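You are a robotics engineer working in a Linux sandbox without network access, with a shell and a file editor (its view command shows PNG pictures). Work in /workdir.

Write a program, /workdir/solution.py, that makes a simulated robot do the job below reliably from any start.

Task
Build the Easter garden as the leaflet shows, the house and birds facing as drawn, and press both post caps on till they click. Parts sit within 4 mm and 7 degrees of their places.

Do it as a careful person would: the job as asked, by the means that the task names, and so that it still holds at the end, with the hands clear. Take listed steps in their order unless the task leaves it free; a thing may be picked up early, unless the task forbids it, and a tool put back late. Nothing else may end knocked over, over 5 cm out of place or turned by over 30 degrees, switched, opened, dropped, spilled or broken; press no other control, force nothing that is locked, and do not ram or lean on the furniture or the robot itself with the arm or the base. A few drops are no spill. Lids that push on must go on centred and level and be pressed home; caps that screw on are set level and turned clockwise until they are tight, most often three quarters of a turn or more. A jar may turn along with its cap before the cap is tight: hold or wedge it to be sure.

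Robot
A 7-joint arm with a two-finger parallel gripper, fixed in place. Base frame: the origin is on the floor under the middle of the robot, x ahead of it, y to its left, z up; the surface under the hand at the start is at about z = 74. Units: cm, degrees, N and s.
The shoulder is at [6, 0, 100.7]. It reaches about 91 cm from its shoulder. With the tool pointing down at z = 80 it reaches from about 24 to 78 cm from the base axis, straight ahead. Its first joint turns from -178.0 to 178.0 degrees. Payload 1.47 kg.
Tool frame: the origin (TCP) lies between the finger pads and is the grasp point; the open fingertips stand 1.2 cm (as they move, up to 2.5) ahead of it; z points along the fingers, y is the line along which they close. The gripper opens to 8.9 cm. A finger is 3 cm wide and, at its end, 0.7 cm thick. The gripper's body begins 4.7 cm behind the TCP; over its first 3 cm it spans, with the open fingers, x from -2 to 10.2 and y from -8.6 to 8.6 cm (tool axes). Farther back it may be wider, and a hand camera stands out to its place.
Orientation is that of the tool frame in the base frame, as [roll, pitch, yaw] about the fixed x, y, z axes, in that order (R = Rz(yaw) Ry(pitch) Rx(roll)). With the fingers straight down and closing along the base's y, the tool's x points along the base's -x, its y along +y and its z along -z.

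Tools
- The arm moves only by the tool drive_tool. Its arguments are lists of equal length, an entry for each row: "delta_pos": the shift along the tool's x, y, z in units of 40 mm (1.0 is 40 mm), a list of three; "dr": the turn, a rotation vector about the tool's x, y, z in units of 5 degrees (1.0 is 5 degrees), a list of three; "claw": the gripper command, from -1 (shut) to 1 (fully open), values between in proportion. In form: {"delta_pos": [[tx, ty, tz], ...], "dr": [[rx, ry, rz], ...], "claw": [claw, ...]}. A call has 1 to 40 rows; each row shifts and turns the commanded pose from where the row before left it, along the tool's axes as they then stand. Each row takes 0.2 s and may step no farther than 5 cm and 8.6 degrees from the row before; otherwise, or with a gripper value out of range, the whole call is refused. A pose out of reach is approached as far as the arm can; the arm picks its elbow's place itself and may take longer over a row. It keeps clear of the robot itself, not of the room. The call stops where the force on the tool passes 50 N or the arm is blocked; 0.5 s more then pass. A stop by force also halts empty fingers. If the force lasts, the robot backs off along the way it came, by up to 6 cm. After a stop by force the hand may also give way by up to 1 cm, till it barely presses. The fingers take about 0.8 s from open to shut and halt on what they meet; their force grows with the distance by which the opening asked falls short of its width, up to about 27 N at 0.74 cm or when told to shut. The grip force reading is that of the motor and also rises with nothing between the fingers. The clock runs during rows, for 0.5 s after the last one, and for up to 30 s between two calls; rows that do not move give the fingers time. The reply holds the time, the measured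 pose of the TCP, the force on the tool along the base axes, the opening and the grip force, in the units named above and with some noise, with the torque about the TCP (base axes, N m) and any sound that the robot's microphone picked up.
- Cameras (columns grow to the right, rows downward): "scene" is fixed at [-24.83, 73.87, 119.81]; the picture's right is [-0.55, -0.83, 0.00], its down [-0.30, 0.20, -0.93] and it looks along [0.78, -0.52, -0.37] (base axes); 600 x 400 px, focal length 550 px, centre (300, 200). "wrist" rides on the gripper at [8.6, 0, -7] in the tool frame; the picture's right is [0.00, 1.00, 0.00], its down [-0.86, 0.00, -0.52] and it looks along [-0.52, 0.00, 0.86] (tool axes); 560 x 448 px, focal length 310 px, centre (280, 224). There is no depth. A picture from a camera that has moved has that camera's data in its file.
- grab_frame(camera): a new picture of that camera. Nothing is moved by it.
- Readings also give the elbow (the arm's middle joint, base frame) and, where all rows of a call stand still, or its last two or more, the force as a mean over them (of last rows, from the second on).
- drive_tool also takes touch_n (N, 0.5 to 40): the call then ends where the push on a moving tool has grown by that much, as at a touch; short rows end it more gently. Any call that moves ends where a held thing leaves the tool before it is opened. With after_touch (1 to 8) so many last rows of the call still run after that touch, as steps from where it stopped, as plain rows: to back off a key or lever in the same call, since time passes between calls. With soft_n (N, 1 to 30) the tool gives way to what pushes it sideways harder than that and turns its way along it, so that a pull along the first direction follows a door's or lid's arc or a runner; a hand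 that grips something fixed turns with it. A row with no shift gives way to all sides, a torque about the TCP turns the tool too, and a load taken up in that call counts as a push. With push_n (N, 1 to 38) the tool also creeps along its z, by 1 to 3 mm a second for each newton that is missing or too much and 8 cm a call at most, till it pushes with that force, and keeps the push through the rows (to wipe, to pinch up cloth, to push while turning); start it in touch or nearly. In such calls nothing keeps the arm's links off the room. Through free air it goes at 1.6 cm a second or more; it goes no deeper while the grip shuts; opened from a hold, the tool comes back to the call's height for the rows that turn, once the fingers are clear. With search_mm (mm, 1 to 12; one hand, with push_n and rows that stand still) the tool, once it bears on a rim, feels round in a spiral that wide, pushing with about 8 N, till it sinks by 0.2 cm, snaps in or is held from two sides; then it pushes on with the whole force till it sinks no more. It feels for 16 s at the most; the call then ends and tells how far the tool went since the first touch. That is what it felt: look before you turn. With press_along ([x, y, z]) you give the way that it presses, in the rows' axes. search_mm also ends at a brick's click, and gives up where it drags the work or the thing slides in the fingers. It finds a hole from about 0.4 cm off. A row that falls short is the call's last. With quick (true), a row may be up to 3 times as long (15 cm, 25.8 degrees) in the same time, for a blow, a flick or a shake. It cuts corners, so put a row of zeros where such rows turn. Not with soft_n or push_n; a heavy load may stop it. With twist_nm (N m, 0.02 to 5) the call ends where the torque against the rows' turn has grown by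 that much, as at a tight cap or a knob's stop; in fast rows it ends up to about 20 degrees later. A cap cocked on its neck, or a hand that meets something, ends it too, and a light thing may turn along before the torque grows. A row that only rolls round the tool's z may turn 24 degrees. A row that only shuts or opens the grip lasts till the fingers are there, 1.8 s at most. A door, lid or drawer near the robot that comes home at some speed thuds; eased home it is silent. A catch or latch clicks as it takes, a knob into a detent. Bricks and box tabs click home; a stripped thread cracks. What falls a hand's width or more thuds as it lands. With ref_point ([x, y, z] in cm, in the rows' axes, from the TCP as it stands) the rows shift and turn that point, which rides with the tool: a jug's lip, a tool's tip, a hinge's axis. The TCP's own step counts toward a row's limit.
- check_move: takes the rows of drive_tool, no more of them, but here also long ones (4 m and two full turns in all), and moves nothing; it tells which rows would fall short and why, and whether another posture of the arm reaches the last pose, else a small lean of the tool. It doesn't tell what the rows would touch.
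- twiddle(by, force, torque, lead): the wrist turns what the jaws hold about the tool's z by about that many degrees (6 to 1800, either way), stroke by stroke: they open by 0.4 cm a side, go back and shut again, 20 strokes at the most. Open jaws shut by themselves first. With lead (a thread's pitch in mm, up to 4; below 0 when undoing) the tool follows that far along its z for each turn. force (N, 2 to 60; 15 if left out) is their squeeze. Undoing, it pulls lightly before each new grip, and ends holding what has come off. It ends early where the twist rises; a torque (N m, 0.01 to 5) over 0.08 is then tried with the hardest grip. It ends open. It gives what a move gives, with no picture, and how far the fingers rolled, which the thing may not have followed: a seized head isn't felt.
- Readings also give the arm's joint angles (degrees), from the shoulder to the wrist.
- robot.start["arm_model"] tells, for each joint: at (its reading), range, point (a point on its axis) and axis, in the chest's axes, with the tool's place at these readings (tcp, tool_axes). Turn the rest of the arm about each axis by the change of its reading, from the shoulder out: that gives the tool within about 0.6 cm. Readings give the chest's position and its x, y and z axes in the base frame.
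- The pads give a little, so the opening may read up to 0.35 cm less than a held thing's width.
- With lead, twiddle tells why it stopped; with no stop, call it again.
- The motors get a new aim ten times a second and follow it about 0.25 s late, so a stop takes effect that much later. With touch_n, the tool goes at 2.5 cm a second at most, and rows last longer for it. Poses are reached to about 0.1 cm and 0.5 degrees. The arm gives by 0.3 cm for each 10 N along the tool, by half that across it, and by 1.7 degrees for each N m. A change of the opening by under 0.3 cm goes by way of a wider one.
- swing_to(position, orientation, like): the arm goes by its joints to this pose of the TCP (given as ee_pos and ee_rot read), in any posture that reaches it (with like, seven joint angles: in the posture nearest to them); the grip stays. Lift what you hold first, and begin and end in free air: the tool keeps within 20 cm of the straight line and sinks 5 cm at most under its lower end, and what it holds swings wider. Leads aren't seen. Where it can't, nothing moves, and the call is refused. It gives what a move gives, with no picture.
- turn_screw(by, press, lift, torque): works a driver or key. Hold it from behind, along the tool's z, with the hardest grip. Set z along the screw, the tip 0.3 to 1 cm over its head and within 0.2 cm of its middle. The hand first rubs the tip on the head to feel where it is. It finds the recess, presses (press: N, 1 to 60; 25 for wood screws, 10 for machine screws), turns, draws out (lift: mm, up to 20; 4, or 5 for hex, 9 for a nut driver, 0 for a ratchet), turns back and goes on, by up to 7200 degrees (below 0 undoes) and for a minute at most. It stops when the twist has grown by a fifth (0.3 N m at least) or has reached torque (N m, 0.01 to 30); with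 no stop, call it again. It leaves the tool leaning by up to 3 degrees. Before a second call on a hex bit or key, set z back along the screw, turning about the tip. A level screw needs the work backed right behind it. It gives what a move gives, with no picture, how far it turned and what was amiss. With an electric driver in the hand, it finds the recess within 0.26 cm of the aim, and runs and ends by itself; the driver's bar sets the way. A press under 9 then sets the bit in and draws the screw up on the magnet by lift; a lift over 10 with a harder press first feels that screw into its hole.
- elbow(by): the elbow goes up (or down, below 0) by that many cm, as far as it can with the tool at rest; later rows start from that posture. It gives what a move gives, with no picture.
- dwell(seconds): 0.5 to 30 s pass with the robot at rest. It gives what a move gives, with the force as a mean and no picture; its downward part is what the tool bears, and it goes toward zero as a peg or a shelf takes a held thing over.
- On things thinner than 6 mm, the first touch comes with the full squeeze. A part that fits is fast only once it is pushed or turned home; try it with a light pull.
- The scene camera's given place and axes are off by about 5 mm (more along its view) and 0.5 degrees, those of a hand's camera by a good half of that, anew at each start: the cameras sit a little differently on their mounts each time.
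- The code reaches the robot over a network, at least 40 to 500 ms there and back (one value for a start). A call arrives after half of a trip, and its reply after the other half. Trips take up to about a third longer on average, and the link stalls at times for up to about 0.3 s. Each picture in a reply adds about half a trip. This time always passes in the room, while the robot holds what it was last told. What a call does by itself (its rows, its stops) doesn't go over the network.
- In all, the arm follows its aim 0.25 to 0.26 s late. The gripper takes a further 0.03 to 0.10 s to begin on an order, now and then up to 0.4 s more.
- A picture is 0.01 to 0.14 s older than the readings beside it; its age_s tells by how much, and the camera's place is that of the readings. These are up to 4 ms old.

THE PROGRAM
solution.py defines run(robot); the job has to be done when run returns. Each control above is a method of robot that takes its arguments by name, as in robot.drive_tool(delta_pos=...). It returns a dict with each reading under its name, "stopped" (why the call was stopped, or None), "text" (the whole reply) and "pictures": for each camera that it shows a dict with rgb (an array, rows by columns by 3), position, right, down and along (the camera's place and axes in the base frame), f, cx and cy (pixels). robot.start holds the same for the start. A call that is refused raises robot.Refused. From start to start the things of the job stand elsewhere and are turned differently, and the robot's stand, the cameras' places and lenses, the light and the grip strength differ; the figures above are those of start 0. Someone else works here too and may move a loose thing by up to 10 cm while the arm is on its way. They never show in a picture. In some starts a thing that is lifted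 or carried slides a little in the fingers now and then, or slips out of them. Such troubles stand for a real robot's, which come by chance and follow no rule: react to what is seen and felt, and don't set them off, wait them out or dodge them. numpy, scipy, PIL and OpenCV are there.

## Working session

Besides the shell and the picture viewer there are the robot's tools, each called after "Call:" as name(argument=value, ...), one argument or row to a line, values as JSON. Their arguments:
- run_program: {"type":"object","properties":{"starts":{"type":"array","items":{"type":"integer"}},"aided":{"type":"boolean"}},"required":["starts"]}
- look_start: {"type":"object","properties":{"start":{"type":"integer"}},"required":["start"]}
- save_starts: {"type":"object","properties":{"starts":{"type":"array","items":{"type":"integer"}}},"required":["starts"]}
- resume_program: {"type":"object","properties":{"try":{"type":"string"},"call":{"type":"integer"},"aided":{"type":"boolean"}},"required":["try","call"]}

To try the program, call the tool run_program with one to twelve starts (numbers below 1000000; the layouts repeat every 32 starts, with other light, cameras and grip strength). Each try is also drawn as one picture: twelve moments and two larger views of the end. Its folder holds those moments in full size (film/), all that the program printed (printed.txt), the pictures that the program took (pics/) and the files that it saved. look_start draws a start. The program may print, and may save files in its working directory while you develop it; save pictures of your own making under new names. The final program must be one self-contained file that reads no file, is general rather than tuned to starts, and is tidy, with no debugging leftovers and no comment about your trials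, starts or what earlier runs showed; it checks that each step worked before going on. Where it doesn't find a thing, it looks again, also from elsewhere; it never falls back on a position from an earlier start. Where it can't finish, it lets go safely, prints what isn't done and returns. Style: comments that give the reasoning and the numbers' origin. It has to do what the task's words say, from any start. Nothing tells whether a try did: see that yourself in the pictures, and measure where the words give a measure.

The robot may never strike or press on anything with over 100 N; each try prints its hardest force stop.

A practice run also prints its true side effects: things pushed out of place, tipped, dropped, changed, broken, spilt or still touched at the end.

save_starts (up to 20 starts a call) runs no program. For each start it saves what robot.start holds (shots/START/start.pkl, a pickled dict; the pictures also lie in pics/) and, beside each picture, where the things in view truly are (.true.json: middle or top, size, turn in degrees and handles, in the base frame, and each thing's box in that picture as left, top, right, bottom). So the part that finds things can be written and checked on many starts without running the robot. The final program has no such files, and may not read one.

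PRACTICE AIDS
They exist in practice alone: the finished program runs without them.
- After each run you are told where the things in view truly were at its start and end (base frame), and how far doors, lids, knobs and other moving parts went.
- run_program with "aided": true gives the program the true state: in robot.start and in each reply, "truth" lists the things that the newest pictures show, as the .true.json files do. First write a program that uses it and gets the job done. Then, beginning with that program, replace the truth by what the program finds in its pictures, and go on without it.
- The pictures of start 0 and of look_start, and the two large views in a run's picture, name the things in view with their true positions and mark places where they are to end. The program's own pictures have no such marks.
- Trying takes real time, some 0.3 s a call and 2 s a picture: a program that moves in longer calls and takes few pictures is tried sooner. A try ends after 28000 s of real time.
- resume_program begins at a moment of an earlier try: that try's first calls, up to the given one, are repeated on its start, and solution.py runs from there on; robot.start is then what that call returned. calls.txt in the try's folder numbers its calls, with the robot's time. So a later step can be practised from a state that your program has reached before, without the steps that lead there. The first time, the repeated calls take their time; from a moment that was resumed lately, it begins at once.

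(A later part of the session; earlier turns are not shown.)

View /workdir/v/a.png

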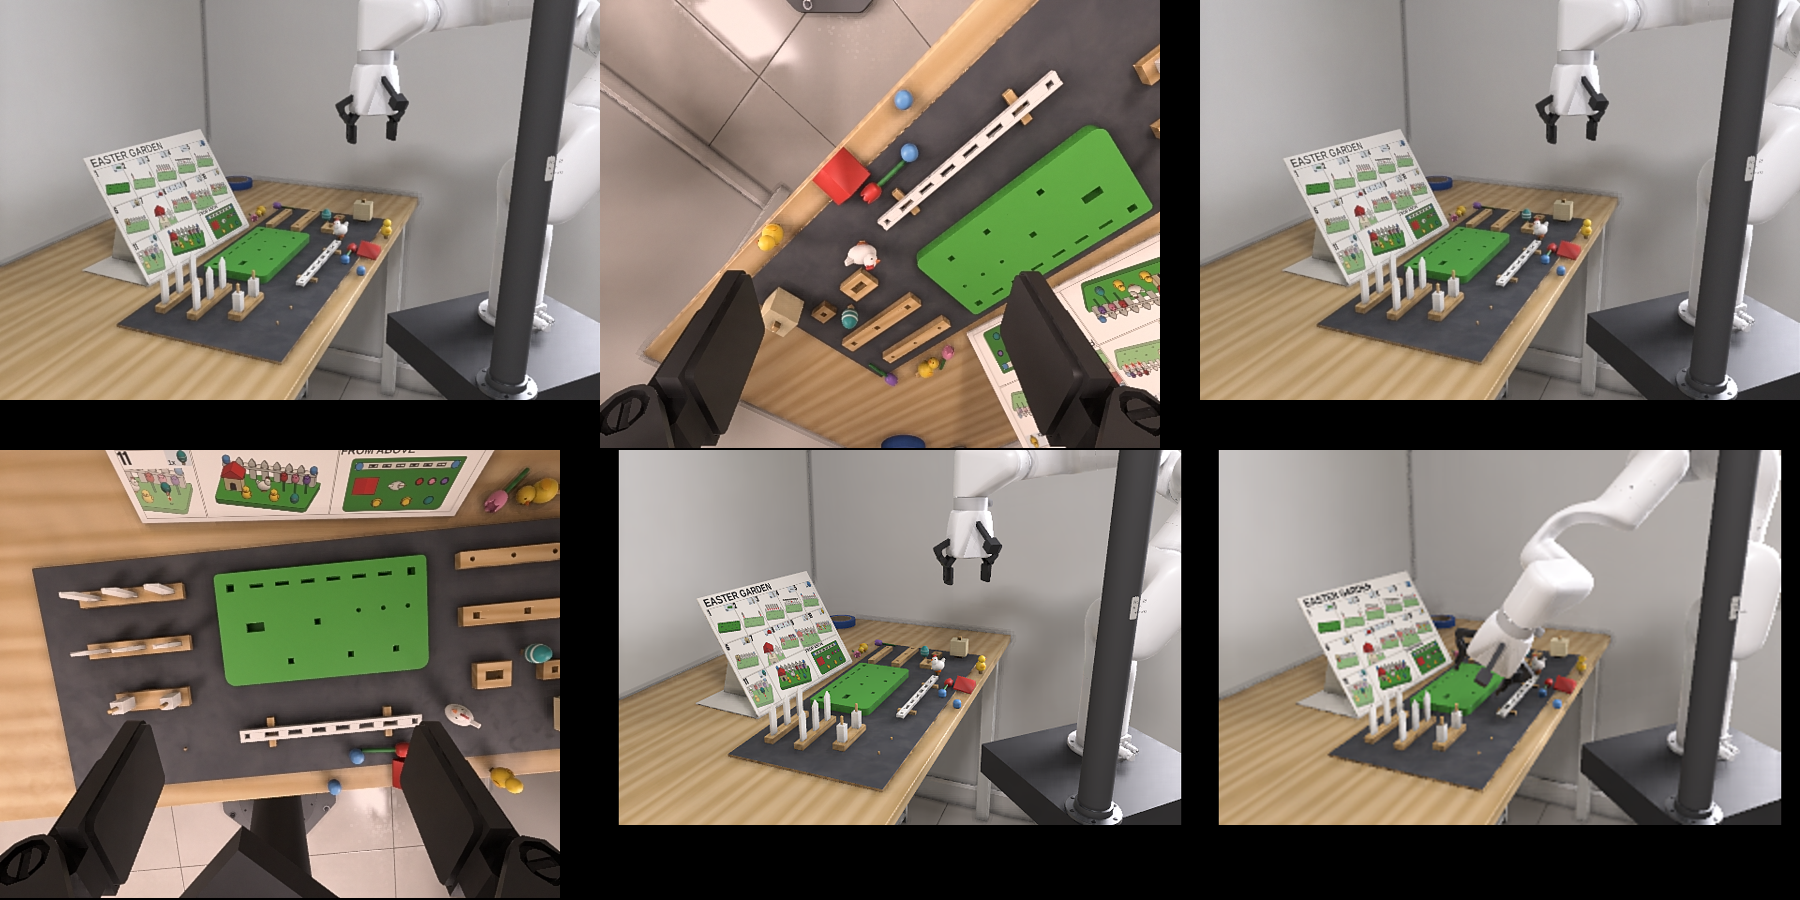

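```bash
cd /workdir; cat dev/lib.py dev/t74.py dev/hooks.py; sed -n 1,140p src/e_find.py
```

```text
import glob,os,pickle,time,sys,json
_src=os.environ.get('SRC') or os.path.join(os.path.dirname(os.path.abspath(__file__)),'..','src')
for _f in sorted(glob.glob(_src+'/*.py')): exec(compile(open(_f).read(),_f,'exec'))
from mont import mont
np.set_printoptions(precision=3,suppress=True,linewidth=200)
def overlay(things,v,S=2,at=None,half=None,gamma=.75,col=(0,255,255),others=()):
    if at is None: M=np.array([[S,0,(S-1)/2],[0,S,(S-1)/2]]); size=tuple((v.size*S).astype(int))
    else: c=v.pixels(at); M=np.array([[S,0,half*S-S*c[0]],[0,S,half*S-S*c[1]]]); size=(int(2*half*S),)*2
    im=cv2.warpAffine(v.rgb,M,size,flags=cv2.INTER_CUBIC); im=(255*(im/255.)**gamma).astype(np.uint8)
    for m,T in things:
        p,n=outline(m,T,v,others)
        for q in v.pixels(apply(T,p))@M[:,:2].T+M[:,2]: cv2.circle(im,tuple(np.round(q).astype(int)),1 if S>2 else 0,col,-1)
    return im
def views_of(run,mount=None):
    mount=np.eye(4) if mount is None else mount; L=pickle.load(open(f'/workdir/runs/{run}/log.pkl','rb'))
    out=[]
    for l in L:
        v=View(l['pic'],mount,l['T'],l['gap']) if l['cam']=='wrist' else View(l['pic'],np.eye(4)); v.tag=l.get('tag'); v.truth=l.get('truth'); v.cam=l['cam']; out.append(v)
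    return out
def yaw(T): return np.degrees(np.arctan2(T[1,0],T[0,0]))
def cal_views(run):
    K,m=pickle.load(open(f'/workdir/runs/{run}/cal.pkl','rb')); return K,views_of(run,m)
def topview(vs,K,z=0,S=8,U=(-58,58),W=(-16,52),grid=10):
    u,w=np.meshgrid(np.arange(U[0],U[1],1/S),np.arange(W[1],W[0],-1/S)); X=apply(K,np.stack([u,w,u*0+z],-1)); best=np.full(u.shape,1e9); im=np.zeros(u.shape+(3,),np.uint8)
    for v in vs:
        p=v.pixels(X); d=np.linalg.norm((X-v.T[:3,3])[...,:2],axis=-1)/(v.T[2,3]-74); ok=v.shows(p,1)&(d<best); best[ok]=d[ok]
        im[ok]=cv2.remap(v.rgb,p.astype(np.float32),None,cv2.INTER_LINEAR)[ok]
    for k in range(-60,60,grid):
        if U[0]<k<U[1]: im[::5,int((k-U[0])*S)]=255; cv2.putText(im,str(k),(int((k-U[0])*S),im.shape[0]-3),0,.4,(255,255,0))
        if W[0]<k<W[1]: im[int((W[1]-k)*S),::5]=255; cv2.putText(im,str(k),(2,int((W[1]-k)*S)),0,.4,(255,255,0))
    return im
def shape_fit(fn,par,free,items,dof=(),reaches=(5,3,2,1.5),sig=.5):
    """items: list of [T,views]; fits shared shape parameters and each item's pose"""
    par=dict(par); par0=dict(par); E=np.eye(6)[list(dof)]; nd=len(dof)
    def pts(raw,key):
        k,i,j,t=key; P=[np.asarray(r[0],float) for r in raw]; off=np.cumsum([0]+[len(p) for p in P]); P=np.vstack(P); return P[off[k]+i]*(1-t)[:,None]+P[off[k]+j]*t[:,None]
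    for reach in reaches:
        m=Model(*fn(**par)); own=np.concatenate([[k]*len(s.ends) for k,s in enumerate(m.solids)]); ends=np.vstack([s.ends for s in m.solids]); D=[]
        for n,(T,vs) in enumerate(items):
            for mt in match(m,T,vs,reach):
                a,d=m.edges[:,0],m.edges[:,1]-m.edges[:,0]; t=((mt[1][:,None]-a)*d).sum(-1)/(d*d).sum(-1); e=np.linalg.norm(a+np.clip(t,0,1)[...,None]*d-mt[1][:,None],axis=-1).argmin(1)
                D.append((n,mt,(own[e],ends[e,0],ends[e,1],t[np.arange(len(e)),e])))
        def un(x): return {**par,**dict(zip(free,x))},[nudged(T,x[len(free)+n*nd:len(free)+n*nd+nd]@E if nd else np.zeros(6),T[:3,3]) for n,(T,_) in enumerate(items)]
        def res(x):
            p,Ts=un(x); raw=fn(**p)
            return np.concatenate([misses(Ts[n],mt[0],pts(raw,key),mt[2],mt[3])*mt[4] for n,mt,key in D]+[[(p[k]-par0[k])/sig for k in free]])
        s=least_squares(res,np.r_[[par[k] for k in free],np.zeros(nd*len(items))],loss='cauchy',f_scale=max(.3,reach/5),max_nfev=12)
        par,Ts=un(s.x)
        for it,T in zip(items,Ts): it[0]=T
    print(fn.__name__,'med',np.median(np.abs(s.fun)).round(2),{k:round(float(par[k]),3) for k in free}); return par
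import inspect
def defaults(fn): return {k:p.default for k,p in inspect.signature(fn).parameters.items()}
def labels(v,things,step=1):
    yy,xx=np.mgrid[:448:step,:560:step]; rays=v.rays(np.c_[xx.ravel(),yy.ravel()]); best=np.full(len(rays),np.inf); lab=np.full(len(rays),'',object)
    for m,T in things:
        d,k=cast(m.solids,apply(inv(T),v.T[:3,3]),rays@T[:3,:3]); w=d<best; best[w]=d[w]; lab[w]=m.paints[k[w]]
    return lab.reshape(xx.shape)
def truth_of(s):
    out={}
    for f in glob.glob(f'/workdir/shots/{s%32}/pics/*.true.json'):
        for t in json.load(open(f))['things']: out[(t['name'],*t['centre'])]=t
    return list(out.values())
TNAMES={'hen house':HOUSE,'hen house roof':ROOF,'wooden hen':HEN,'peg chick':CHICK,'garden egg':EGG,'post cap':CAP,'fence picket':PICKET,'fence post':POST,'fence rail':RAIL}
def vs_truth(m,T,truth):
    c=apply(T,m.middle); cand=[t for t in truth if TNAMES.get(t['name'])is m or ('tulip' in t['name'] and m in TULIPS.values())]
    cand=[t for t in cand if np.linalg.norm(t['centre']-c)<4]
    tilt=angle(T[:3,2],UP)
    if not cand: return f'tilt {tilt:.0f}'
    t=min(cand,key=lambda t:np.linalg.norm(t['centre']-c)); per=360/len(m.symmetries)
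    y=yaw(T)+90*(m is CHICK) if not m.round else np.degrees(np.arctan2(T[1,2],T[0,2]))+90
    if m.round: per=360
    return f"d {np.round(c-t['centre'],2)} tilt {tilt:.0f}/{t['tilt']} dyaw {(y-t['yaw']+per/2)%per-per/2:.1f}"
ALL = [MAT, HOLDERS, PLATE, LEAFLET, POST, PICKET, RAIL, CAP, HOUSE, ROOF, HEN, CHICK, EGG, *TULIPS.values()]
def runpath(run):
    r,_,s=str(run).partition('s'); return glob.glob(f'/workdir/runs/{int(r):03d}_start{s or "*"}')[0]
def shots(run):
    L=pickle.load(open(runpath(run)+'/pics.pkl','rb')); F=sorted((f for f in glob.glob(runpath(run)+'/pics/*.png') if '/000_' not in f),key=lambda f:int(os.path.basename(f).split('_')[0]))
    J=[np.array(json.load(open(f[:-3]+'json'))['position']) for f in F]
    for p in L: p['file']=F[int(np.argmin([np.abs(j-p['pic']['position']).sum() for j in J]))]
    return {p['call']:p for p in L}
def shot(run,call,P=None,off=0):
    """view, world, held part (or None), record"""
    p=(P or shots(run))[call]; f=p['file']
    pic=dict(p['pic'],rgb=cv2.imread(f)[...,::-1]); v=View(pic,p['mount'].copy(),p['T'],p['gap']) if p['cam']=='wrist' else View(pic,np.eye(4))
    s=p['snap']
    if s is None: return v,None,None,p
    W=World.__new__(World); th=[Thing(n,ALL[k],T) for n,k,T,c in s['things']]; W.mat,W.holders,W.plate,W.leaflet=th[:4]; W.parts=th[4:]; W.tint=s['tint']
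    for t,(n,k,T,c) in zip(th,s['things']): t.carrier={'plate':W.plate,'holders':W.holders,None:None}[c]
    W.ground=W.relief(W.leaflet,*W.parts); p['held']=s['held']
    return v,W,(None if s['part'] is None else W.parts[s['part']]),p
from lib import *
# run, calls, zoom: overlay of everything known, around the hand or whole
run=sys.argv[1]; P=shots(run); ims=[];lab=[]; S=float(sys.argv[3]); cols=int(sys.argv[4])
for k in eval(sys.argv[2]):
    if k not in P: k=min(P,key=lambda c:abs(c-k))
    v,W,part,p=shot(run,k,P)
    th=W.shapes(W.mat,W.leaflet) if W else []
    if part is not None: th.append((part.model,p['T']@p['held']))
    if S>1.5: ims.append(overlay(th,v,S,apply(p['T'],eval(sys.argv[5]) if len(sys.argv)>5 else (0,0,5)),200/S,gamma=.8))
    else: ims.append(overlay(th,v,S,gamma=.8))
    lab.append(str(k))
mont(ims,cols,'../v/a.png',lab)


# ---- development hooks ----
import pickle, time, os, traceback, re, copy
np.set_printoptions(precision=2, suppress=True, linewidth=220)
LOG = open(globals().get('LOGNAME', 'log.txt'), 'w'); T0 = time.time(); STATE = dict(calls=0, depth=0, job=None, pics=[])
ALL = [MAT, HOLDERS, PLATE, LEAFLET, POST, PICKET, RAIL, CAP, HOUSE, ROOF, HEN, CHICK, EGG, *TULIPS.values()]
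def log(*a):
    LOG.write(f"[{STATE['calls']:4d} {time.time()-T0:5.0f}] " + '  ' * STATE['depth'] + ' '.join(map(str, a)) + '\n'); LOG.flush()
class Pk(pickle.Pickler):
    def persistent_id(self, o):
        if isinstance(o, Model): return ALL.index(o)
        if isinstance(o, Relief): return 'relief'
        if isinstance(o, type) and o in (World, Thing, Seat, Kinematics, Step): return o.__name__
class Un(pickle.Unpickler):
    def persistent_load(self, i): return None if i == 'relief' else globals()[i] if isinstance(i, str) else ALL[i]
def kitp(T, m=None):
    w = STATE['job'].world; A = inv(w.kit) @ T
    return f"{apply(A, m.middle) if m else A[:3,3]} tilt {angle(A[:3,2],UP):.0f} yaw {np.degrees(np.arctan2(A[1,0],A[0,0])):.0f}"
def snap(job):
    w = job.world
    return None if w is None else dict(things=[(t.name, ALL.index(t.model), t.T, None if t.carrier is None else t.carrier.name) for t in (w.mat, w.holders, w.plate, w.leaflet, *w.parts)],
                                       tint=w.tint, held=job.held if job.part else None, part=job.part and w.parts.index(job.part))
class Spy:
    def __init__(s, r): s.r = r; s.start = r.start; s.Refused = r.Refused
    def __getattr__(s, n):
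        f = getattr(s.r, n)
        def g(**k):
            STATE['calls'] += 1
            try: o = f(**k)
            except s.r.Refused as e: log('REFUSED', n, e); raise
            job = STATE['job']
            if n == 'grab_frame':
                if job: STATE['pics'].append(dict(call=STATE['calls'], cam=k['camera'], pic={a: b for a, b in o['pictures'][k['camera']].items() if a != 'rgb'}, T=camera_pose(o['pictures'][k['camera']]) @ inv(job.arm.camera), gap=job.arm.gap, mount=job.arm.mount.copy(), snap=snap(job), truth=o.get('truth')))
            else:
                extra = [l for l in o['text'].split('\n') if l and not re.match(r'(time|ee_pos|ee_rot|force|torque|finger_gap|grasp_force|joint angles|elbow|chest|joints allow|stopped in)', l) and not (l.startswith('mean force') and 'push_n' not in k)]
                opts = {a: b for a, b in k.items() if a in ('touch_n', 'push_n', 'search_mm')}
                if extra or o['stopped'] or np.linalg.norm(o['force']) > 3 or STATE.get('verbose'):
                    h = ''
                    if STATE.get('seat') and job.part: 
                        F = inv(STATE['seat'].T) @ pose(o['ee_pos'], Rotation.from_euler('xyz', o['ee_rot'], degrees=True).as_matrix()) @ job.held
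                        h = 'foot %s %.1f' % (F[:3, 3], np.degrees(np.arctan2(F[1, 0], F[0, 0])))
                    log('.', *opts.values(), 'F', o['force'], 'gap', o['finger_gap'], h, '|', (o['stopped'] or '').replace('stopped in ', '').replace('the force on the tool changed by as much as was asked', 'TOUCH').split(';')[0][:90], '|', ' '.join(extra)[:200])
            return o
        return g
def wrap(cls, name, before=None, after=None):
    f = getattr(cls, name)
    def g(self, *a, **k):
        if before:
            t = before(self, *a, **k)
            if t: log(name, t)
        STATE['depth'] += 1
        try: r = f(self, *a, **k)
        except Setback as e: log('SETBACK in', name, e); raise
        finally: STATE['depth'] -= 1
        if after:
            t = after(self, r, *a, **k)
            if t: log(name, '->', t)
        return r
    setattr(cls, name, g)
def sight(s): return f"sup {s.support:.2f} paint {s.paint:.1f} area {s.area:.1f} merit {s.merit:.1f}"
def movetxt(job, part, pl):
    if not pl: return 'NONE'
    m = pl; K = job.world.kit; a, b = inv(K) @ part.T @ m.tool, inv(K) @ m.seat.T @ m.tool
    return f"{'ROUGH ' * m.rough}to {m.seat.carrier.name} {kitp(m.seat.T)} cost {m.cost:.1f} risk {m.risk:.1f} w {m.width:.2f} open {m.opening:.1f} lean {angle(a[:3,2],-UP):.0f}/{angle(b[:3,2],-UP):.0f} cam {a[:3,0].round(1)} {b[:3,0].round(1)} tcp {m.tool[:3,3]}"
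def reg_before(job, c, *a, **k): STATE['washeld'] = job.held
def reg(job, r, c, *a, **k):
    H, H0 = job.held, STATE['washeld']; e = difference(H, H0, np.zeros(3))
    return f"{r} foot moved {e[:3]} turn(tool) {np.degrees(e[3:]).round(1)} spin {np.degrees(e[3:]) @ H0[:3,2]:.1f}"
def save_state(job, name):
    with open(name, 'wb') as f:
        Pk(f).dump(dict(calls=STATE['calls'], world=job.world, steps=job.steps, clicks=job.arm.clicks, kin=job.arm.kinematics, mount=job.arm.mount, camera=job.arm.camera, aim=job.arm.aim, asked=job.arm.asked_gap, q=job.arm.q))
    pickle.dump(STATE['pics'], open('pics.pkl', 'wb'))
def step_before(job, step):
    if not STATE.get('mock'): save_state(job, f"state{STATE['calls']:04d}.pkl")
    return f"==== {step.index} {NAMES[step.model]} move {step.moves}"
def ins_before(job, seat): STATE['seat'] = seat; STATE['verbose'] = VERBOSE
def ins_after(job, r, seat): STATE['seat'] = None; STATE['verbose'] = False
def track_before(job, c, v): STATE['was'] = c.T
def track_after(job, r, c, v):
    e = difference(c.T, STATE['was'], c.model.middle)
    if not r or np.abs(e[:2]).max() > 0.06 or abs(e[5]) > 0.004: return f"{c.name} {r} {e[:2]} {np.degrees(e[5]):.2f}"
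def sink_before(job, seat, force):
    F = inv(seat.T) @ job.arm.T @ job.held; A = inv(seat.T) @ job.arm.aim @ job.held
    STATE['hover'] = f"aim {A[:2,3]} {np.degrees(np.arctan2(A[1,0],A[0,0])):.1f} hover {F[:3,3]}"
def sink_after(job, r, seat, force):
    F = inv(seat.T) @ job.arm.T @ job.held
    return f"{'HARD ' * (force > 4)}{STATE['hover']} end {F[:3,3]} {np.degrees(np.arctan2(F[1,0],F[0,0])):.1f} F {job.arm.force}"
_steps = leaflet_steps
def leaflet_steps():
    s = _steps()
    for k, x in enumerate(s): x.index = k
    return [s[k] for k in STEPS] if STEPS is not None else s
def hook_all():
    wrap(Builder, 'work_on', step_before)
    wrap(Builder, 'plan', None, lambda j, r, p, s: movetxt(j, p, r))
    wrap(Builder, 'plan_aside', None, lambda j, r, p: movetxt(j, p, r))
    wrap(Builder, 'clear_away', lambda j, p: p.name)
    wrap(Builder, 'make_room', lambda j, p: p.name)
    wrap(Builder, 'inspect', lambda j: 'all')
    wrap(Builder, 'recover', lambda j: 'holding' if j.part else None)
    wrap(Scout, 'identify', None, lambda j, r, p, *a, **k: f"{p.name} " + (kitp(p.T, p.model) + ' ' + sight(r) if r else 'NONE'))
    wrap(Scout, 'search', lambda j, p, *a: p.name)
    wrap(Scout, 'track', track_before, track_after)
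    wrap(Scout, 'get_bearings', None, lambda j, r: f"kit {j.world.kit[:3,3]} mount {j.arm.mount[:3,3]} leaflet {kitp(j.world.leaflet.T)}")
    wrap(Fitter, 'pick', None, lambda j, r, p, m, v: f"gap {j.arm.gap} of {m.width} off {(j.held @ m.tool)[:3,3]}")
    wrap(Fitter, 'last_look', lambda j, p, v: STATE.update(wasp=p.T), lambda j, r, p, v: f"{difference(p.T, STATE['wasp'], p.model.middle)[:3]}")
    wrap(Fitter, 'regard', reg_before, reg)
    wrap(Fitter, 'replan', lambda j, *a: 'now')
    wrap(Fitter, 'insert', ins_before, ins_after)
    wrap(Fitter, 'sink', sink_before, sink_after)
    wrap(Fitter, 'held_sideways', None, lambda j, r: str(r))
    wrap(Fitter, 'standing', None, lambda j, r, p, s, v: f"{p.name} {r if r is None else round(r,2)} n{len(v)} {difference(p.T, s.T, p.model.middle)[:3]} turn {differ(p.model, p.T, s.T)[1]:.1f}")
    wrap(Fitter, 'faces_right', None, lambda j, r, p, s: str(r))
    wrap(Fitter, 'press', lambda j, p, f: f"{p.name} {f}")
def load_job(robot, path):
    st = Un(open(path, 'rb')).load(); job = Builder.__new__(Builder); arm = Arm.__new__(Arm)
    arm.robot, arm.kinematics, arm.mount, arm.camera, arm.aim, arm.asked_gap, arm.clicks = robot, st['kin'], st['mount'], st['camera'], st['aim'], st['asked'], 0
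    arm.read(robot.start); arm.clicks = st.get('clicks', 0)
    job.robot, job.arm, job.rng, job.router, job.world, job.part, job.held = robot, arm, np.random.default_rng(0), Router(arm.kinematics), st['world'], None, None
    for t in job.world.parts: t.__dict__.setdefault('lost_at', None); t.__dict__.setdefault('fetched', False); t.__dict__.setdefault('put_off', 0)
    job.world.shift(job.world.plate, job.world.plate.T); STATE.update(job=job, calls=st['calls'])
    old = {s.index: s for s in st.get('steps', [])}
    job.steps = [old.get(s.index, s) for s in leaflet_steps()]
    job.get_bearings = lambda: None; job.troubles = (Setback, ValueError, getattr(robot, 'Refused', Setback))
    return job
_run, _Builder = run, Builder
def run(robot):
    spy = Spy(robot); hook_all()
    if 'extra_hooks' in globals(): extra_hooks()
    def make(robot):
        STATE['job'] = load_job(spy, RESUME) if RESUME else _Builder(spy)
        return STATE['job']
    try:
        job = make(spy); real = globals()['Builder']; globals()['Builder'] = type('B', (), dict(__new__=lambda c, r: job)); 
        try: _run(spy)
        finally: globals()['Builder'] = real
    except Exception: log(traceback.format_exc()); print(traceback.format_exc()[-600:])
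    pickle.dump(STATE['pics'], open('pics.pkl', 'wb')); log('end')


# ---------------------------------------------------------------------------------------------
# Finding things by their paint
# ---------------------------------------------------------------------------------------------

TABLE_Z = 74.0  # from the robot's sheet; the plate's fit gives the exact height


def green_pixels(view, saturation, value):
    """Where the picture has the plate's hue (OpenCV counts it in half degrees), at least so strong and bright."""
    hsv = cv2.cvtColor(cv2.blur(view.rgb, (3, 3)), cv2.COLOR_RGB2HSV)
    return cv2.inRange(hsv, (39, saturation, value), (77, 255, 255))


def green_patches(view):
    """The picture's green patches, largest first, as outlines at the height of the plate's top."""
    green = cv2.morphologyEx(green_pixels(view, 45, 35), cv2.MORPH_OPEN, np.ones((3, 3)))
    contours, _ = cv2.findContours(green, cv2.RETR_EXTERNAL, cv2.CHAIN_APPROX_NONE)
    return [view.on_level(c[:, 0], TABLE_Z + MAT_THICKNESS + PLATE_TOP)[:, :2]
            for c in sorted(contours, key=cv2.contourArea, reverse=True)[:4] if cv2.contourArea(c) > 150]


def plate_in(view):
    """The plate's rough pose, if the picture shows all of it."""
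    for patch in green_patches(view):
        corners = cv2.boxPoints(cv2.minAreaRect(patch.astype(np.float32)))
        short, long = sorted(np.diff(corners[:3], axis=0), key=np.linalg.norm)
        if abs(np.linalg.norm(long) - 28) < 2.5 and abs(np.linalg.norm(short) - 15) < 2.5:
            heading = np.degrees(np.arctan2(long[1], long[0]))
            poses = [pose((*corners.mean(0), TABLE_Z + MAT_THICKNESS), turn(UP, heading + half)) for half in (0, 180)]
            # The outline fits either way round; the holes tell the back from the front.
            fits = [fit(PLATE, T, [view], near(T, PLATE.middle, 1, (0.1, 0.1, 3)), (8, 5, 3, 2)) for T in poses]
            T, support = max(fits, key=lambda f: f[1])
            if support > 0.6:
                return T
    return None


# Hue (degrees) and saturation, the scatter along and across the saturation's direction, and the
# brightness as a multiple of the mat's with the scatter of its logarithm. The mat is taken as grey.
PAINTS = {
    "mat": (0, 0.0, 0.05, 0.04, 0.95, 0.40), "table": (35, 0.37, 0.06, 0.015, 2.3, 0.40),
    "wood": (35, 0.43, 0.06, 0.02, 2.2, 0.40), "green": (109, 0.53, 0.10, 0.025, 2.1, 0.40),
    "hole": (110, 0.40, 0.35, 0.30, 0.6, 0.60), "white": (44, 0.07, 0.05, 0.03, 2.9, 0.28),
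    "cream": (42, 0.27, 0.04, 0.012, 2.6, 0.28), "brown": (25, 0.40, 0.08, 0.05, 0.8, 0.30),
    "yellow": (45, 0.74, 0.09, 0.04, 2.5, 0.30), "orange": (22, 0.68, 0.11, 0.04, 1.9, 0.40),
    "red": (3, 0.68, 0.10, 0.025, 2.1, 0.35), "pink": (344, 0.38, 0.05, 0.03, 2.6, 0.30),
    "purple": (273, 0.40, 0.06, 0.035, 1.9, 0.35), "blue": (210, 0.50, 0.08, 0.035, 2.3, 0.35),
    "teal": (182, 0.52, 0.12, 0.05, 1.7, 0.35), "stem": (118, 0.41, 0.08, 0.04, 1.25, 0.35),
    "black": (40, 0.25, 0.25, 0.10, 0.6, 0.50), "glare": (37, 0.27, 0.06, 0.02, 3.8, 0.15),
}
ANY_PAINT = -2.5  # log density of a colour that nothing explains, on the scale of Evidence.likeness
SURE = 3.0  # no pixel counts for more than this, for or against


class Evidence:
    """How much better each pixel of a view suits a paint than what is known to be there."""

    def __init__(self, view, world, skip=()):
        self.view, self.cache = view, {}
        expected, blocked = self.sketch(world, skip)
        self.open = view.clear & ~blocked
        rgb = view.rgb / world.tint.astype(np.float32)
        hue, saturation, self.value = cv2.split(cv2.cvtColor(rgb, cv2.COLOR_RGB2HSV))
        self.chroma = cv2.polarToCart(saturation, hue, angleInDegrees=True)
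        # Dark pixels are grainy, and a clipped channel bends the hue.
        clipped = view.rgb.max(2) > 248
        self.doubt = (1.5 / (self.value + 5)) ** 2 + np.float32(0.05 ** 2) * clipped
        levels = [self.value[::4, ::4][(where & self.open)[::4, ::4]] / PAINTS[paint][4]
                  for paint, where in expected.items()]
        self.brightness = np.log((self.value + 1) / np.float32(np.median(np.concatenate(levels + [[55.0]]))))
        # Beyond the table lie the grey floor and the robot's stand. Bare wood shines, up to a clipped white.
        beyond = ~np.any(list(expected.values()), axis=0)
        also = {"mat": beyond, "white": beyond | expected["wood"] & clipped,
                "glare": expected["table"] | expected["wood"]}
        self.known = np.full(self.value.shape, ANY_PAINT, np.float32)
        for paint, where in expected.items():
            where = cv2.dilate(np.uint8(where | also.get(paint, False)), np.ones((5, 5), np.uint8)) > 0
            self.known[where] = np.maximum(self.known[where], self.likeness(paint, where))

    def sketch(self, world, skip):
        """For each paint the pixels that may show it, and where the leaflet fills the picture."""
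        view = self.view
        drawn = {paint: np.zeros(view.clear.shape, np.uint8) for paint in PAINTS}
        for model, T in world.shapes(world.mat, world.leaflet, *skip):
            for solid in model.solids:
                points = apply(T, solid.points)
                if apply(inv(view.T), points)[:, 2].min() > 1:
                    cv2.fillConvexPoly(drawn[solid.paint], cv2.convexHull(np.int32(view.pixels(points).round())), 1)
        expected = {paint: where > 0 for paint, where in drawn.items()}
        rows, columns = np.mgrid[1.5:view.size[1]:4, 1.5:view.size[0]:4]
        pixels = np.c_[columns.ravel(), rows.ravel()]
        x, y, _ = apply(inv(world.kit), view.on_level(pixels, world.kit[2, 3])).T
        mat, leaflet = (abs(x) < 39) & (y > -7) & (y < 26), np.zeros(len(pixels), bool)
        if world.leaflet.T is not None:
            leaflet = hidden([(LEAFLET, world.leaflet.T)], view.T[:3, 3], view.T[:3, 3] + 300 * view.rays(pixels))
        coarse = [np.uint8(where).reshape(rows.shape) for where in (mat, ~mat & (y > TABLE_FRONT), leaflet)]
        mat, table, leaflet = (cv2.resize(where, view.size, interpolation=cv2.INTER_NEAREST) > 0 for where in coarse)
        bare = ~np.any(list(expected.values()), axis=0)
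        expected.update(mat=mat & bare, table=table & bare)
        return expected, cv2.dilate(np.uint8(leaflet), np.ones((9, 9), np.uint8)) > 0

    def likeness(self, paint, where=...):
        """The log density of the pixels' colours under a paint, with long tails for glints and shadows."""
        hue, saturation, along, across, level, spread = PAINTS[paint]
        c, s = float(np.cos(np.radians(hue))), float(np.sin(np.radians(hue)))
        a, b = self.chroma[0][where], self.chroma[1][where]
        along, across = along ** 2 + self.doubt[where], across ** 2 + self.doubt[where]
        off = (a * c + b * s - saturation) ** 2 / along + (b * c - a * s) ** 2 / across
        shade = ((self.brightness[where] - float(np.log(level))) / spread) ** 2
        return -4 * np.log1p(off / 6) - 2.5 * np.log1p(shade / 4) - 0.5 * np.log(along * across * spread ** 2) - 4.5

    def of(self, paint):
        """The evidence for a paint. A hole is darker than all around it, and it alone tells a cap's ends apart."""
        if paint == "hole" and paint not in self.cache:
            depth = cv2.morphologyEx(self.brightness, cv2.MORPH_BLACKHAT, np.ones((21, 21), np.uint8))
            self.cache[paint] = 4 * np.clip(10 * (depth - 0.3), -SURE, SURE) * self.open
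        if paint not in self.cache:
            self.cache[paint] = np.clip(self.likeness(paint) - self.known, -SURE, SURE) * self.open
        return self.cache[paint]


def spot(model, evidences, world, centre=None, within=np.inf):
    """Places where several views show the paint of the model's main solid in about its size, best first."""
    size = -model.core.distance(model.core.middle[None])[0]
    places, maps = [], []
    for evidence in evidences:
        view = evidence.view
        scale = view.f / max(view.T[2, 3] - world.kit[2, 3], 12)
        width, around = (max(3, int(cm * scale)) | 1 for cm in (1.6 * max(size, 0.5), max(8 * size, 3 * model.radius)))
        # A door or an eye may lie in its middle, and glare on the table has the like all round.
        inner = cv2.blur(np.maximum(evidence.of(model.core.paint), -1.5), (width, width))
        outer = cv2.blur(np.maximum(evidence.of(model.core.paint), 0), (around, around))
        maps.append(inner - 2 * outer)
        smooth = cv2.GaussianBlur(inner, (0, 0), width / 3)
        rows, columns = np.nonzero((inner > 0.3) & (smooth >= cv2.dilate(smooth, np.ones((width, width), np.uint8))))
        best = np.argsort(-maps[-1][rows, columns])[:25]
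        places += [view.on_level(np.c_[columns[best], rows[best]], world.kit[2, 3] + z) for z in np.arange(0, 8, 0.7)]
    places = np.vstack(places)
```

```bash
cd /workdir; cat src/e_world.py src/f_arm.py; grep -h "get_bearings ->" runs/0[12]*/log.txt | cut -c1-140 | tail -60
```

```text
# ---------------------------------------------------------------------------------------------
# What is known about the table
# ---------------------------------------------------------------------------------------------

class Thing:
    """Something on the table. T is None while its place is unknown or it is in the hand."""

    def __init__(self, name, model, T=None, carrier=None):
        self.name, self.model, self.T = name, model, T
        self.carrier = carrier  # the plate or the holders, if it stands in one of their holes
        self.lost_at = None  # where it left the fingers
        self.fetched = False  # whether it lies in the open, where the hand has put it
        self.shunned = []  # the tool's poses at grasps that failed
        self.put_off = 0  # how often it was out of sight or out of the hand's reach


class Seat:
    """A pose for a part on a carrier, how deep the part goes in there, and a cost for choosing it."""

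    def __init__(self, carrier, on_carrier, depth=0.0, cost=0.0):
        self.carrier, self.on_carrier, self.depth, self.cost = carrier, on_carrier, depth, cost

    @property
    def T(self):
        return self.carrier.T @ self.on_carrier


class Relief:
    """The height of everything on the table, on a grid in the kit's frame."""

    CELL = 0.1
    LOW, HIGH = np.array([-70.0, -25.0]), np.array([70.0, 65.0])

    def __init__(self, kit, shapes, floor=-MAT_THICKNESS):
        self.from_base, self.wider = inv(kit), {}
        self.size = ((self.HIGH - self.LOW) / self.CELL).round().astype(int)
        self.heights = np.full(self.size, kit[2, 3] + floor, np.float32)
        for model, T in shapes:
            for solid in model.bulk:
                self.add(solid, self.from_base @ T, kit[2, 3])

    def add(self, solid, T, base):
        cells = (apply(T, solid.points)[:, :2] - self.LOW) / self.CELL
        low, high = np.clip([np.floor(cells.min(0)), np.ceil(cells.max(0)) + 1], 0, self.size).astype(int)
        if (high <= low).any():
            return
        covered = np.zeros(high - low, np.uint8)
        cv2.fillConvexPoly(covered, cv2.convexHull((16 * (cells - low)[:, ::-1]).round().astype(np.int32)), 1, shift=4)
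        i, j = np.array(np.nonzero(covered)) + low[:, None]
        normals = solid.planes[:, :3] @ T[:3, :3].T
        upper = normals[:, 2] > 0.1
        normals, offsets = normals[upper], solid.planes[upper, 3] - normals[upper] @ T[:3, 3]
        top = (-((np.c_[i, j] * self.CELL + self.LOW) @ normals[:, :2].T + offsets) / normals[:, 2]).min(1)
        self.heights[i, j] = np.maximum(self.heights[i, j], top + base)

    def at(self, points, margin=0.0):
        """The greatest height within `margin` of each point."""
        pooled = 5 if margin > 1 else 1  # wide margins make do with a coarser grid
        if margin not in self.wider:
            heights = cv2.dilate(self.heights, np.ones((pooled, pooled), np.uint8))[::pooled, ::pooled]
            width = 2 * round(margin / (pooled * self.CELL)) + 1
            self.wider[margin] = cv2.dilate(heights, cv2.getStructuringElement(cv2.MORPH_ELLIPSE, (width, width)))
        cells = points @ np.float32(self.from_base[:2, :3].T) + np.float32(self.from_base[:2, 3] - self.LOW)
        cells = np.clip(cells / (pooled * self.CELL) + 0.5, 0, np.float32(self.size // pooled - 1)).astype(np.int32)
        return self.wider[margin][cells[..., 0], cells[..., 1]]


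class World:
    """The kit as it comes: posts and pickets in their racks, the rail on its rests, the rest loose."""

    def __init__(self, plate, views):
        kit = plate @ inv(PLATE_AT)
        self.mat, self.holders = Thing("mat", MAT, kit), Thing("holders", HOLDERS, kit)
        self.plate, self.leaflet = Thing("plate", PLATE, plate), Thing("leaflet", LEAFLET)
        self.parts = [Thing(NAMES[model], model, kit @ pose((*at, z)), self.holders) for model, places, z in (
            (POST, RACKED_POSTS, HOLDER_TOP - PEG), (PICKET, RACKED_PICKETS, HOLDER_TOP - SOCKET),
            (RAIL, [(0, 0)], RAIL_REST)) for at in places]
        # Large and plain parts come first: once found, they no longer pass for others.
        self.parts += [Thing(NAMES[model], model)
                       for model in (ROOF, HOUSE, HEN, CHICK, CHICK, EGG, CAP, CAP, *TULIPS.values())]
        self.ground = Relief(kit, self.shapes(*self.parts))
        # The mat is grey, so its colour in the pictures is the tint of the light and the camera.
        bare = apply(kit, box(np.arange(-37.0, 38), (-5, -3, 3, 24.5), (0,)))
        seen = np.vstack([view.rgb[tuple(pixels[view.shows(pixels)].astype(int).T[::-1])]
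                          for view in views for pixels in [view.pixels(bare)]])
        self.tint = np.median(seen / (seen.mean(1, keepdims=True) + 1e-3), axis=0)

    @property
    def kit(self):
        return self.holders.T

    def things(self, *skip):
        every = (self.mat, self.holders, self.plate, self.leaflet, *self.parts)
        return [thing for thing in every if thing.T is not None and thing not in skip]

    def shapes(self, *skip):
        return [(t.model, t.T) for t in self.things(*skip)]

    def screens(self, *skip):
        """The shapes that can hide something."""
        return self.shapes(self.mat, *skip)

    def relief(self, *skip):
        return Relief(self.kit, self.shapes(*skip))

    def shift(self, carrier, T):
        """Puts the plate or the holders at T, with all that stands in them."""
        change = T @ inv(carrier.T)
        for thing in self.things():
            if carrier in (thing, thing.carrier) or (thing is self.mat and carrier is self.holders):
                thing.T = change @ thing.T
        self.ground = self.relief(self.leaflet, *self.parts)


# ---------------------------------------------------------------------------------------------
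# Moving the arm
# ---------------------------------------------------------------------------------------------

class Arm:
    """The robot's controls in terms of poses. Rows add to the commanded pose, so that is kept as `aim`."""

    WIDEST = 8.88
    GIVE = np.array([0.015, 0.015, 0.03])  # cm per N across and along the tool

    def __init__(self, robot):
        self.robot, self.kinematics = robot, Kinematics(robot.start)
        self.clicks = 0  # heard so far
        self.read(robot.start)
        self.aim, self.asked_gap, self.mount = self.T, self.gap, np.eye(4)
        self.camera = inv(self.T) @ camera_pose(robot.start["pictures"]["wrist"])

    def read(self, reply):
        self.T = pose(reply["ee_pos"], Rotation.from_euler("xyz", reply["ee_rot"], degrees=True).as_matrix())
        self.q, self.force = np.array(reply["joint angles"], float), np.array(reply["force"], float)
        self.gap, self.stopped = reply["finger_gap"], reply["stopped"]
        self.clicks += bool(re.search("heard:.*(snap|click)", reply["text"]))

    def swing(self, T, q):
        """Goes by the joints to T in the posture q. A wide turn that the robot refuses is made in halves."""
        orientation = Rotation.from_matrix(T[:3, :3]).as_euler("xyz", degrees=True).tolist()
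        try:
            self.read(self.robot.swing_to(position=T[:3, 3].tolist(), orientation=orientation, like=q.tolist()))
            self.aim = self.T if self.stopped else T
        except self.robot.Refused:
            if np.abs(q - self.q).max() < 40:
                raise
            half = (self.q + q) / 2
            self.swing(self.kinematics.forward(half)[0][0], half)
            if not self.stopped:
                self.swing(T, q)

    def drive(self, shifts, turns, **options):
        """Rows in cm and degrees."""
        claw = float(np.clip(2 * self.asked_gap / self.WIDEST - 1, -1, 1))
        reply = self.robot.drive_tool(delta_pos=(np.array(shifts) / 4).tolist(), dr=(np.array(turns) / 5).tolist(),
                                      claw=[claw] * len(shifts), **options)
        self.read(reply)
        if self.stopped or "out of reach" in reply["text"]:  # the next rows then start from where the tool is
            load = self.force @ self.T[:3, :3] * (np.linalg.norm(self.force) > 3)
            self.aim = self.T @ pose(-self.GIVE * load)

    def line(self, T, step=1.5, **options):
        """Goes straight to T in rows of `step` cm (0.2 s each)."""
        move = inv(self.aim) @ T
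        twist = Rotation.from_matrix(move[:3, :3]).as_rotvec()
        needed = max(np.linalg.norm(move[:3, 3]) / step, np.degrees(np.linalg.norm(twist)) / 4)
        rows = int(np.clip(np.ceil(needed), 1, 40))
        shifts = Rotation.from_rotvec(np.outer(np.arange(rows), -twist / rows)).apply(move[:3, 3] / rows)
        self.aim = T
        self.drive(shifts, [np.degrees(twist) / rows] * rows, **options)

    def rise(self, height, step=1.5, **options):
        self.line(shifted(self.aim, height * UP), step, **options)

    def set_gap(self, gap):
        self.asked_gap = min(gap, self.WIDEST)
        self.line(self.aim)

    def look(self):
        """The arm never quite rests, so the tool's pose is taken anew from the picture's."""
        picture = self.robot.grab_frame(camera="wrist")["pictures"]["wrist"]
        self.T = camera_pose(picture) @ inv(self.camera)
        return View(picture, self.mount, self.T, self.gap)

    def looking(self, target, along, distance, top, lift=0.0):
        """The tool's pose for the camera to look at the target, the picture's top toward `top`.

        `lift` (degrees) puts the target above the picture's middle, away from the fingers.
        """
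        right = unit(np.cross(along, top))
        axes = np.array([right, np.cross(along, right), along]).T @ turn(X_AXIS, -lift)
        return pose(target - distance * along, axes) @ inv(self.camera)
[  22    32] get_bearings -> kit [ 30.95 -11.98  74.63] mount [-0.32 -0.06  0.45] leaflet [-6.34 30.92 -0.6 ] tilt 0 yaw -5
[  22    30] get_bearings -> kit [ 30.93 -11.99  74.62] mount [-0.33 -0.1   0.46] leaflet [-6.44 30.9  -0.6 ] tilt 0 yaw -4
[  22    36] get_bearings -> kit [ 30.96 -11.99  74.62] mount [-0.34 -0.05  0.45] leaflet [-6.64 30.79 -0.6 ] tilt 0 yaw -5
[  22    82] get_bearings -> kit [41.   24.04 74.63] mount [-0.26  0.19  0.06] leaflet [10.47 28.27 -0.6 ] tilt 0 yaw -1
[  21    87] get_bearings -> kit [ 35.91 -16.98  74.6 ] mount [ 0.26 -0.26 -0.12] leaflet [-9.71 29.49 -0.6 ] tilt 0 yaw 1
[  21    63] get_bearings -> kit [33.91 24.05 74.6 ] mount [-0.1  -0.08  0.07] leaflet [-11.7   28.08  -0.6 ] tilt 0 yaw 0
[  22    97] get_bearings -> kit [41.04 24.   74.61] mount [ 0.09 -0.15 -0.01] leaflet [ 0.27 30.17 -0.6 ] tilt 0 yaw 4
[  22    87] get_bearings -> kit [30.45 27.59 74.57] mount [-0.17  0.17 -0.08] leaflet [ 1.06 29.27 -0.6 ] tilt 0 yaw 1
[  21    88] get_bearings -> kit [35.98 -6.93 74.62] mount [ 0.02 -0.06 -0.05] leaflet [-0.34 28.14 -0.6 ] tilt 0 yaw 1
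[  22    67] get_bearings -> kit [ 36.02 -17.06  74.71] mount [-0.18  0.32 -0.62] leaflet [-1.66 29.99 -0.6 ] tilt 0 yaw -0
[  22    98] get_bearings -> kit [ 35.99 -16.97  74.6 ] mount [ 0.01  0.18 -0.34] leaflet [-2.32 31.47 -0.6 ] tilt 0 yaw 7
[  21    93] get_bearings -> kit [33.88 23.99 74.61] mount [-0.03  0.39  0.16] leaflet [-8.36 29.63 -0.6 ] tilt 0 yaw 6
[  22    85] get_bearings -> kit [33.96 24.02 74.54] mount [-0.08 -0.05 -0.01] leaflet [-9.4  30.19 -0.6 ] tilt 0 yaw 3
[  21    57] get_bearings -> kit [37.52 20.5  74.65] mount [-0.05  0.19  0.56] leaflet [-2.53 32.   -0.6 ] tilt 0 yaw 4
[  22    60] get_bearings -> kit [44.57 27.63 74.54] mount [-0.05  0.04  0.16] leaflet [-10.86  29.81  -0.6 ] tilt 0 yaw -5
[  22    36] get_bearings -> kit [ 30.93 -11.99  74.69] mount [-0.38 -0.01  0.41] leaflet [-6.93 30.79 -0.6 ] tilt 0 yaw -5
[  22    39] get_bearings -> kit [30.44 27.59 74.59] mount [-0.16  0.2  -0.09] leaflet [ 1.03 29.23 -0.6 ] tilt 0 yaw 1
[  22    41] get_bearings -> kit [ 36.02 -17.05  74.67] mount [-0.16  0.34 -0.6 ] leaflet [-1.76 30.   -0.6 ] tilt 0 yaw -0
[  22    41] get_bearings -> kit [33.95 24.01 74.58] mount [-0.09 -0.02 -0.04] leaflet [-9.45 30.39 -0.6 ] tilt 0 yaw 3
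[  22    39] get_bearings -> kit [ 36.07 -17.02  74.58] mount [-0.06  0.34 -0.5 ] leaflet [-1.7  29.95 -0.6 ] tilt 0 yaw -0
[  22    38] get_bearings -> kit [33.94 24.02 74.58] mount [-0.06 -0.02 -0.04] leaflet [-9.53 30.26 -0.6 ] tilt 0 yaw 3
[  23    39] get_bearings -> kit [33.87 24.   74.63] mount [-0.03  0.4   0.15] leaflet [-8.55 29.7  -0.6 ] tilt 0 yaw 6
[  24    38] get_bearings -> kit [44.56 27.63 74.57] mount [-0.1   0.06  0.14] leaflet [-10.81  29.94  -0.6 ] tilt 0 yaw -4
[  24    59] get_bearings -> kit [40.98 24.03 74.64] mount [-0.24  0.2   0.05] leaflet [-2.07 28.95 -0.6 ] tilt 0 yaw -4
[  24    55] get_bearings -> kit [ 36.04 -17.03  74.65] mount [-0.15  0.34 -0.56] leaflet [-1.85 30.   -0.6 ] tilt 0 yaw -1
[  23    48] get_bearings -> kit [ 35.93 -16.98  74.58] mount [ 0.27 -0.27 -0.11] leaflet [-9.71 29.59 -0.6 ] tilt 0 yaw 2
[  24    49] get_bearings -> kit [30.44 27.59 74.58] mount [-0.16  0.19 -0.09] leaflet [ 0.59 29.36 -0.6 ] tilt 0 yaw 0
[  23    81] get_bearings -> kit [40.97 24.05 74.57] mount [0.01 0.06 0.15] leaflet [ 5.83 30.37 -0.6 ] tilt 0 yaw -3
[  24    75] get_bearings -> kit [30.98 -6.96 74.68] mount [ 0.16  0.01 -0.26] leaflet [-3.44 30.29 -0.6 ] tilt 0 yaw -0
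[  23    77] get_bearings -> kit [35.99 -6.93 74.59] mount [-0.02 -0.07 -0.03] leaflet [-0.39 28.15 -0.6 ] tilt 0 yaw 1
[  24    75] get_bearings -> kit [ 35.94 -16.98  74.66] mount [-0.04  0.21 -0.39] leaflet [-2.6  31.61 -0.6 ] tilt 0 yaw 8
[  24    83] get_bearings -> kit [ 30.95 -11.99  74.61] mount [-0.31 -0.06  0.48] leaflet [-6.31 30.97 -0.6 ] tilt 0 yaw -4
[  23    85] get_bearings -> kit [33.91 24.05 74.6 ] mount [-0.11 -0.1   0.07] leaflet [-11.82  28.11  -0.6 ] tilt 0 yaw 0
[  24    85] get_bearings -> kit [41.02 24.04 74.62] mount [ 0.12 -0.14 -0.04] leaflet [ 0.41 30.31 -0.6 ] tilt 0 yaw 4
[  36    93] get_bearings -> kit [35.96 -6.99 74.61] mount [ 0.02 -0.04 -0.44] leaflet [ 0.62 28.78 -0.6 ] tilt 0 yaw 3
[  23    83] get_bearings -> kit [23.29 34.68 74.61] mount [ 0.09 -0.24  0.06] leaflet [-9.4  31.29 -0.6 ] tilt 0 yaw -5
[  23    83] get_bearings -> kit [37.49 20.52 74.69] mount [-0.02  0.26  0.55] leaflet [-2.44 32.08 -0.6 ] tilt 0 yaw 4
[  24    90] get_bearings -> kit [33.95 31.12 74.59] mount [-0.01 -0.08  0.57] leaflet [ 0.86 32.06 -0.6 ] tilt 0 yaw -2
[  23    99] get_bearings -> kit [41.09 24.04 74.55] mount [-0.18  0.24 -0.02] leaflet [-4.65 31.09 -0.6 ] tilt 0 yaw -4
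[  24    88] get_bearings -> kit [33.99 31.05 74.7 ] mount [-0.13 -0.02  0.01] leaflet [-4.91 30.2  -0.6 ] tilt 0 yaw -4
[  23    87] get_bearings -> kit [ 35.94 -21.94  74.61] mount [-0.03  0.19  0.3 ] leaflet [-5.57 31.44 -0.6 ] tilt 0 yaw 11
[  23    89] get_bearings -> kit [33.94 31.14 74.61] mount [-0.1   0.02 -0.64] leaflet [-0.04 32.37 -0.6 ] tilt 0 yaw 1
[  24    88] get_bearings -> kit [ 31.01 -17.01  74.63] mount [-0.2   0.02  0.5 ] leaflet [ 2.79 31.74 -0.6 ] tilt 0 yaw 9
[  23    41] get_bearings -> kit [41.09 24.06 74.56] mount [-0.15  0.25 -0.04] leaflet [-4.72 31.1  -0.6 ] tilt 0 yaw -4
[  23    38] get_bearings -> kit [ 35.98 -17.    74.71] mount [-0.32 -0.02  0.37] leaflet [ 0.58 31.81 -0.6 ] tilt 0 yaw -4
[  24    99] get_bearings -> kit [41.51 23.81 74.54] mount [-0.28 -0.25 -0.03] leaflet [-2.8  29.09 -0.6 ] tilt 0 yaw -3
[  24    88] get_bearings -> kit [ 35.97 -16.98  74.61] mount [-0.03  0.17 -0.71] leaflet [-9.97 29.39 -0.6 ] tilt 0 yaw 2
[  23    86] get_bearings -> kit [30.36 27.54 74.55] mount [-0.1  -0.02  0.04] leaflet [ 0.32 28.94 -0.6 ] tilt 0 yaw 2
[  23    87] get_bearings -> kit [ 35.99 -16.9   74.72] mount [ 0.22  0.14 -0.35] leaflet [-2.02 30.29 -0.6 ] tilt 0 yaw -1
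[  23    83] get_bearings -> kit [33.95 24.08 74.56] mount [-0.02  0.13 -0.07] leaflet [-8.65 29.63 -0.6 ] tilt 0 yaw 5
[  23    88] get_bearings -> kit [33.89 23.99 74.57] mount [ 0.05 -0.08 -0.17] leaflet [-9.47 30.25 -0.6 ] tilt 0 yaw 3
```

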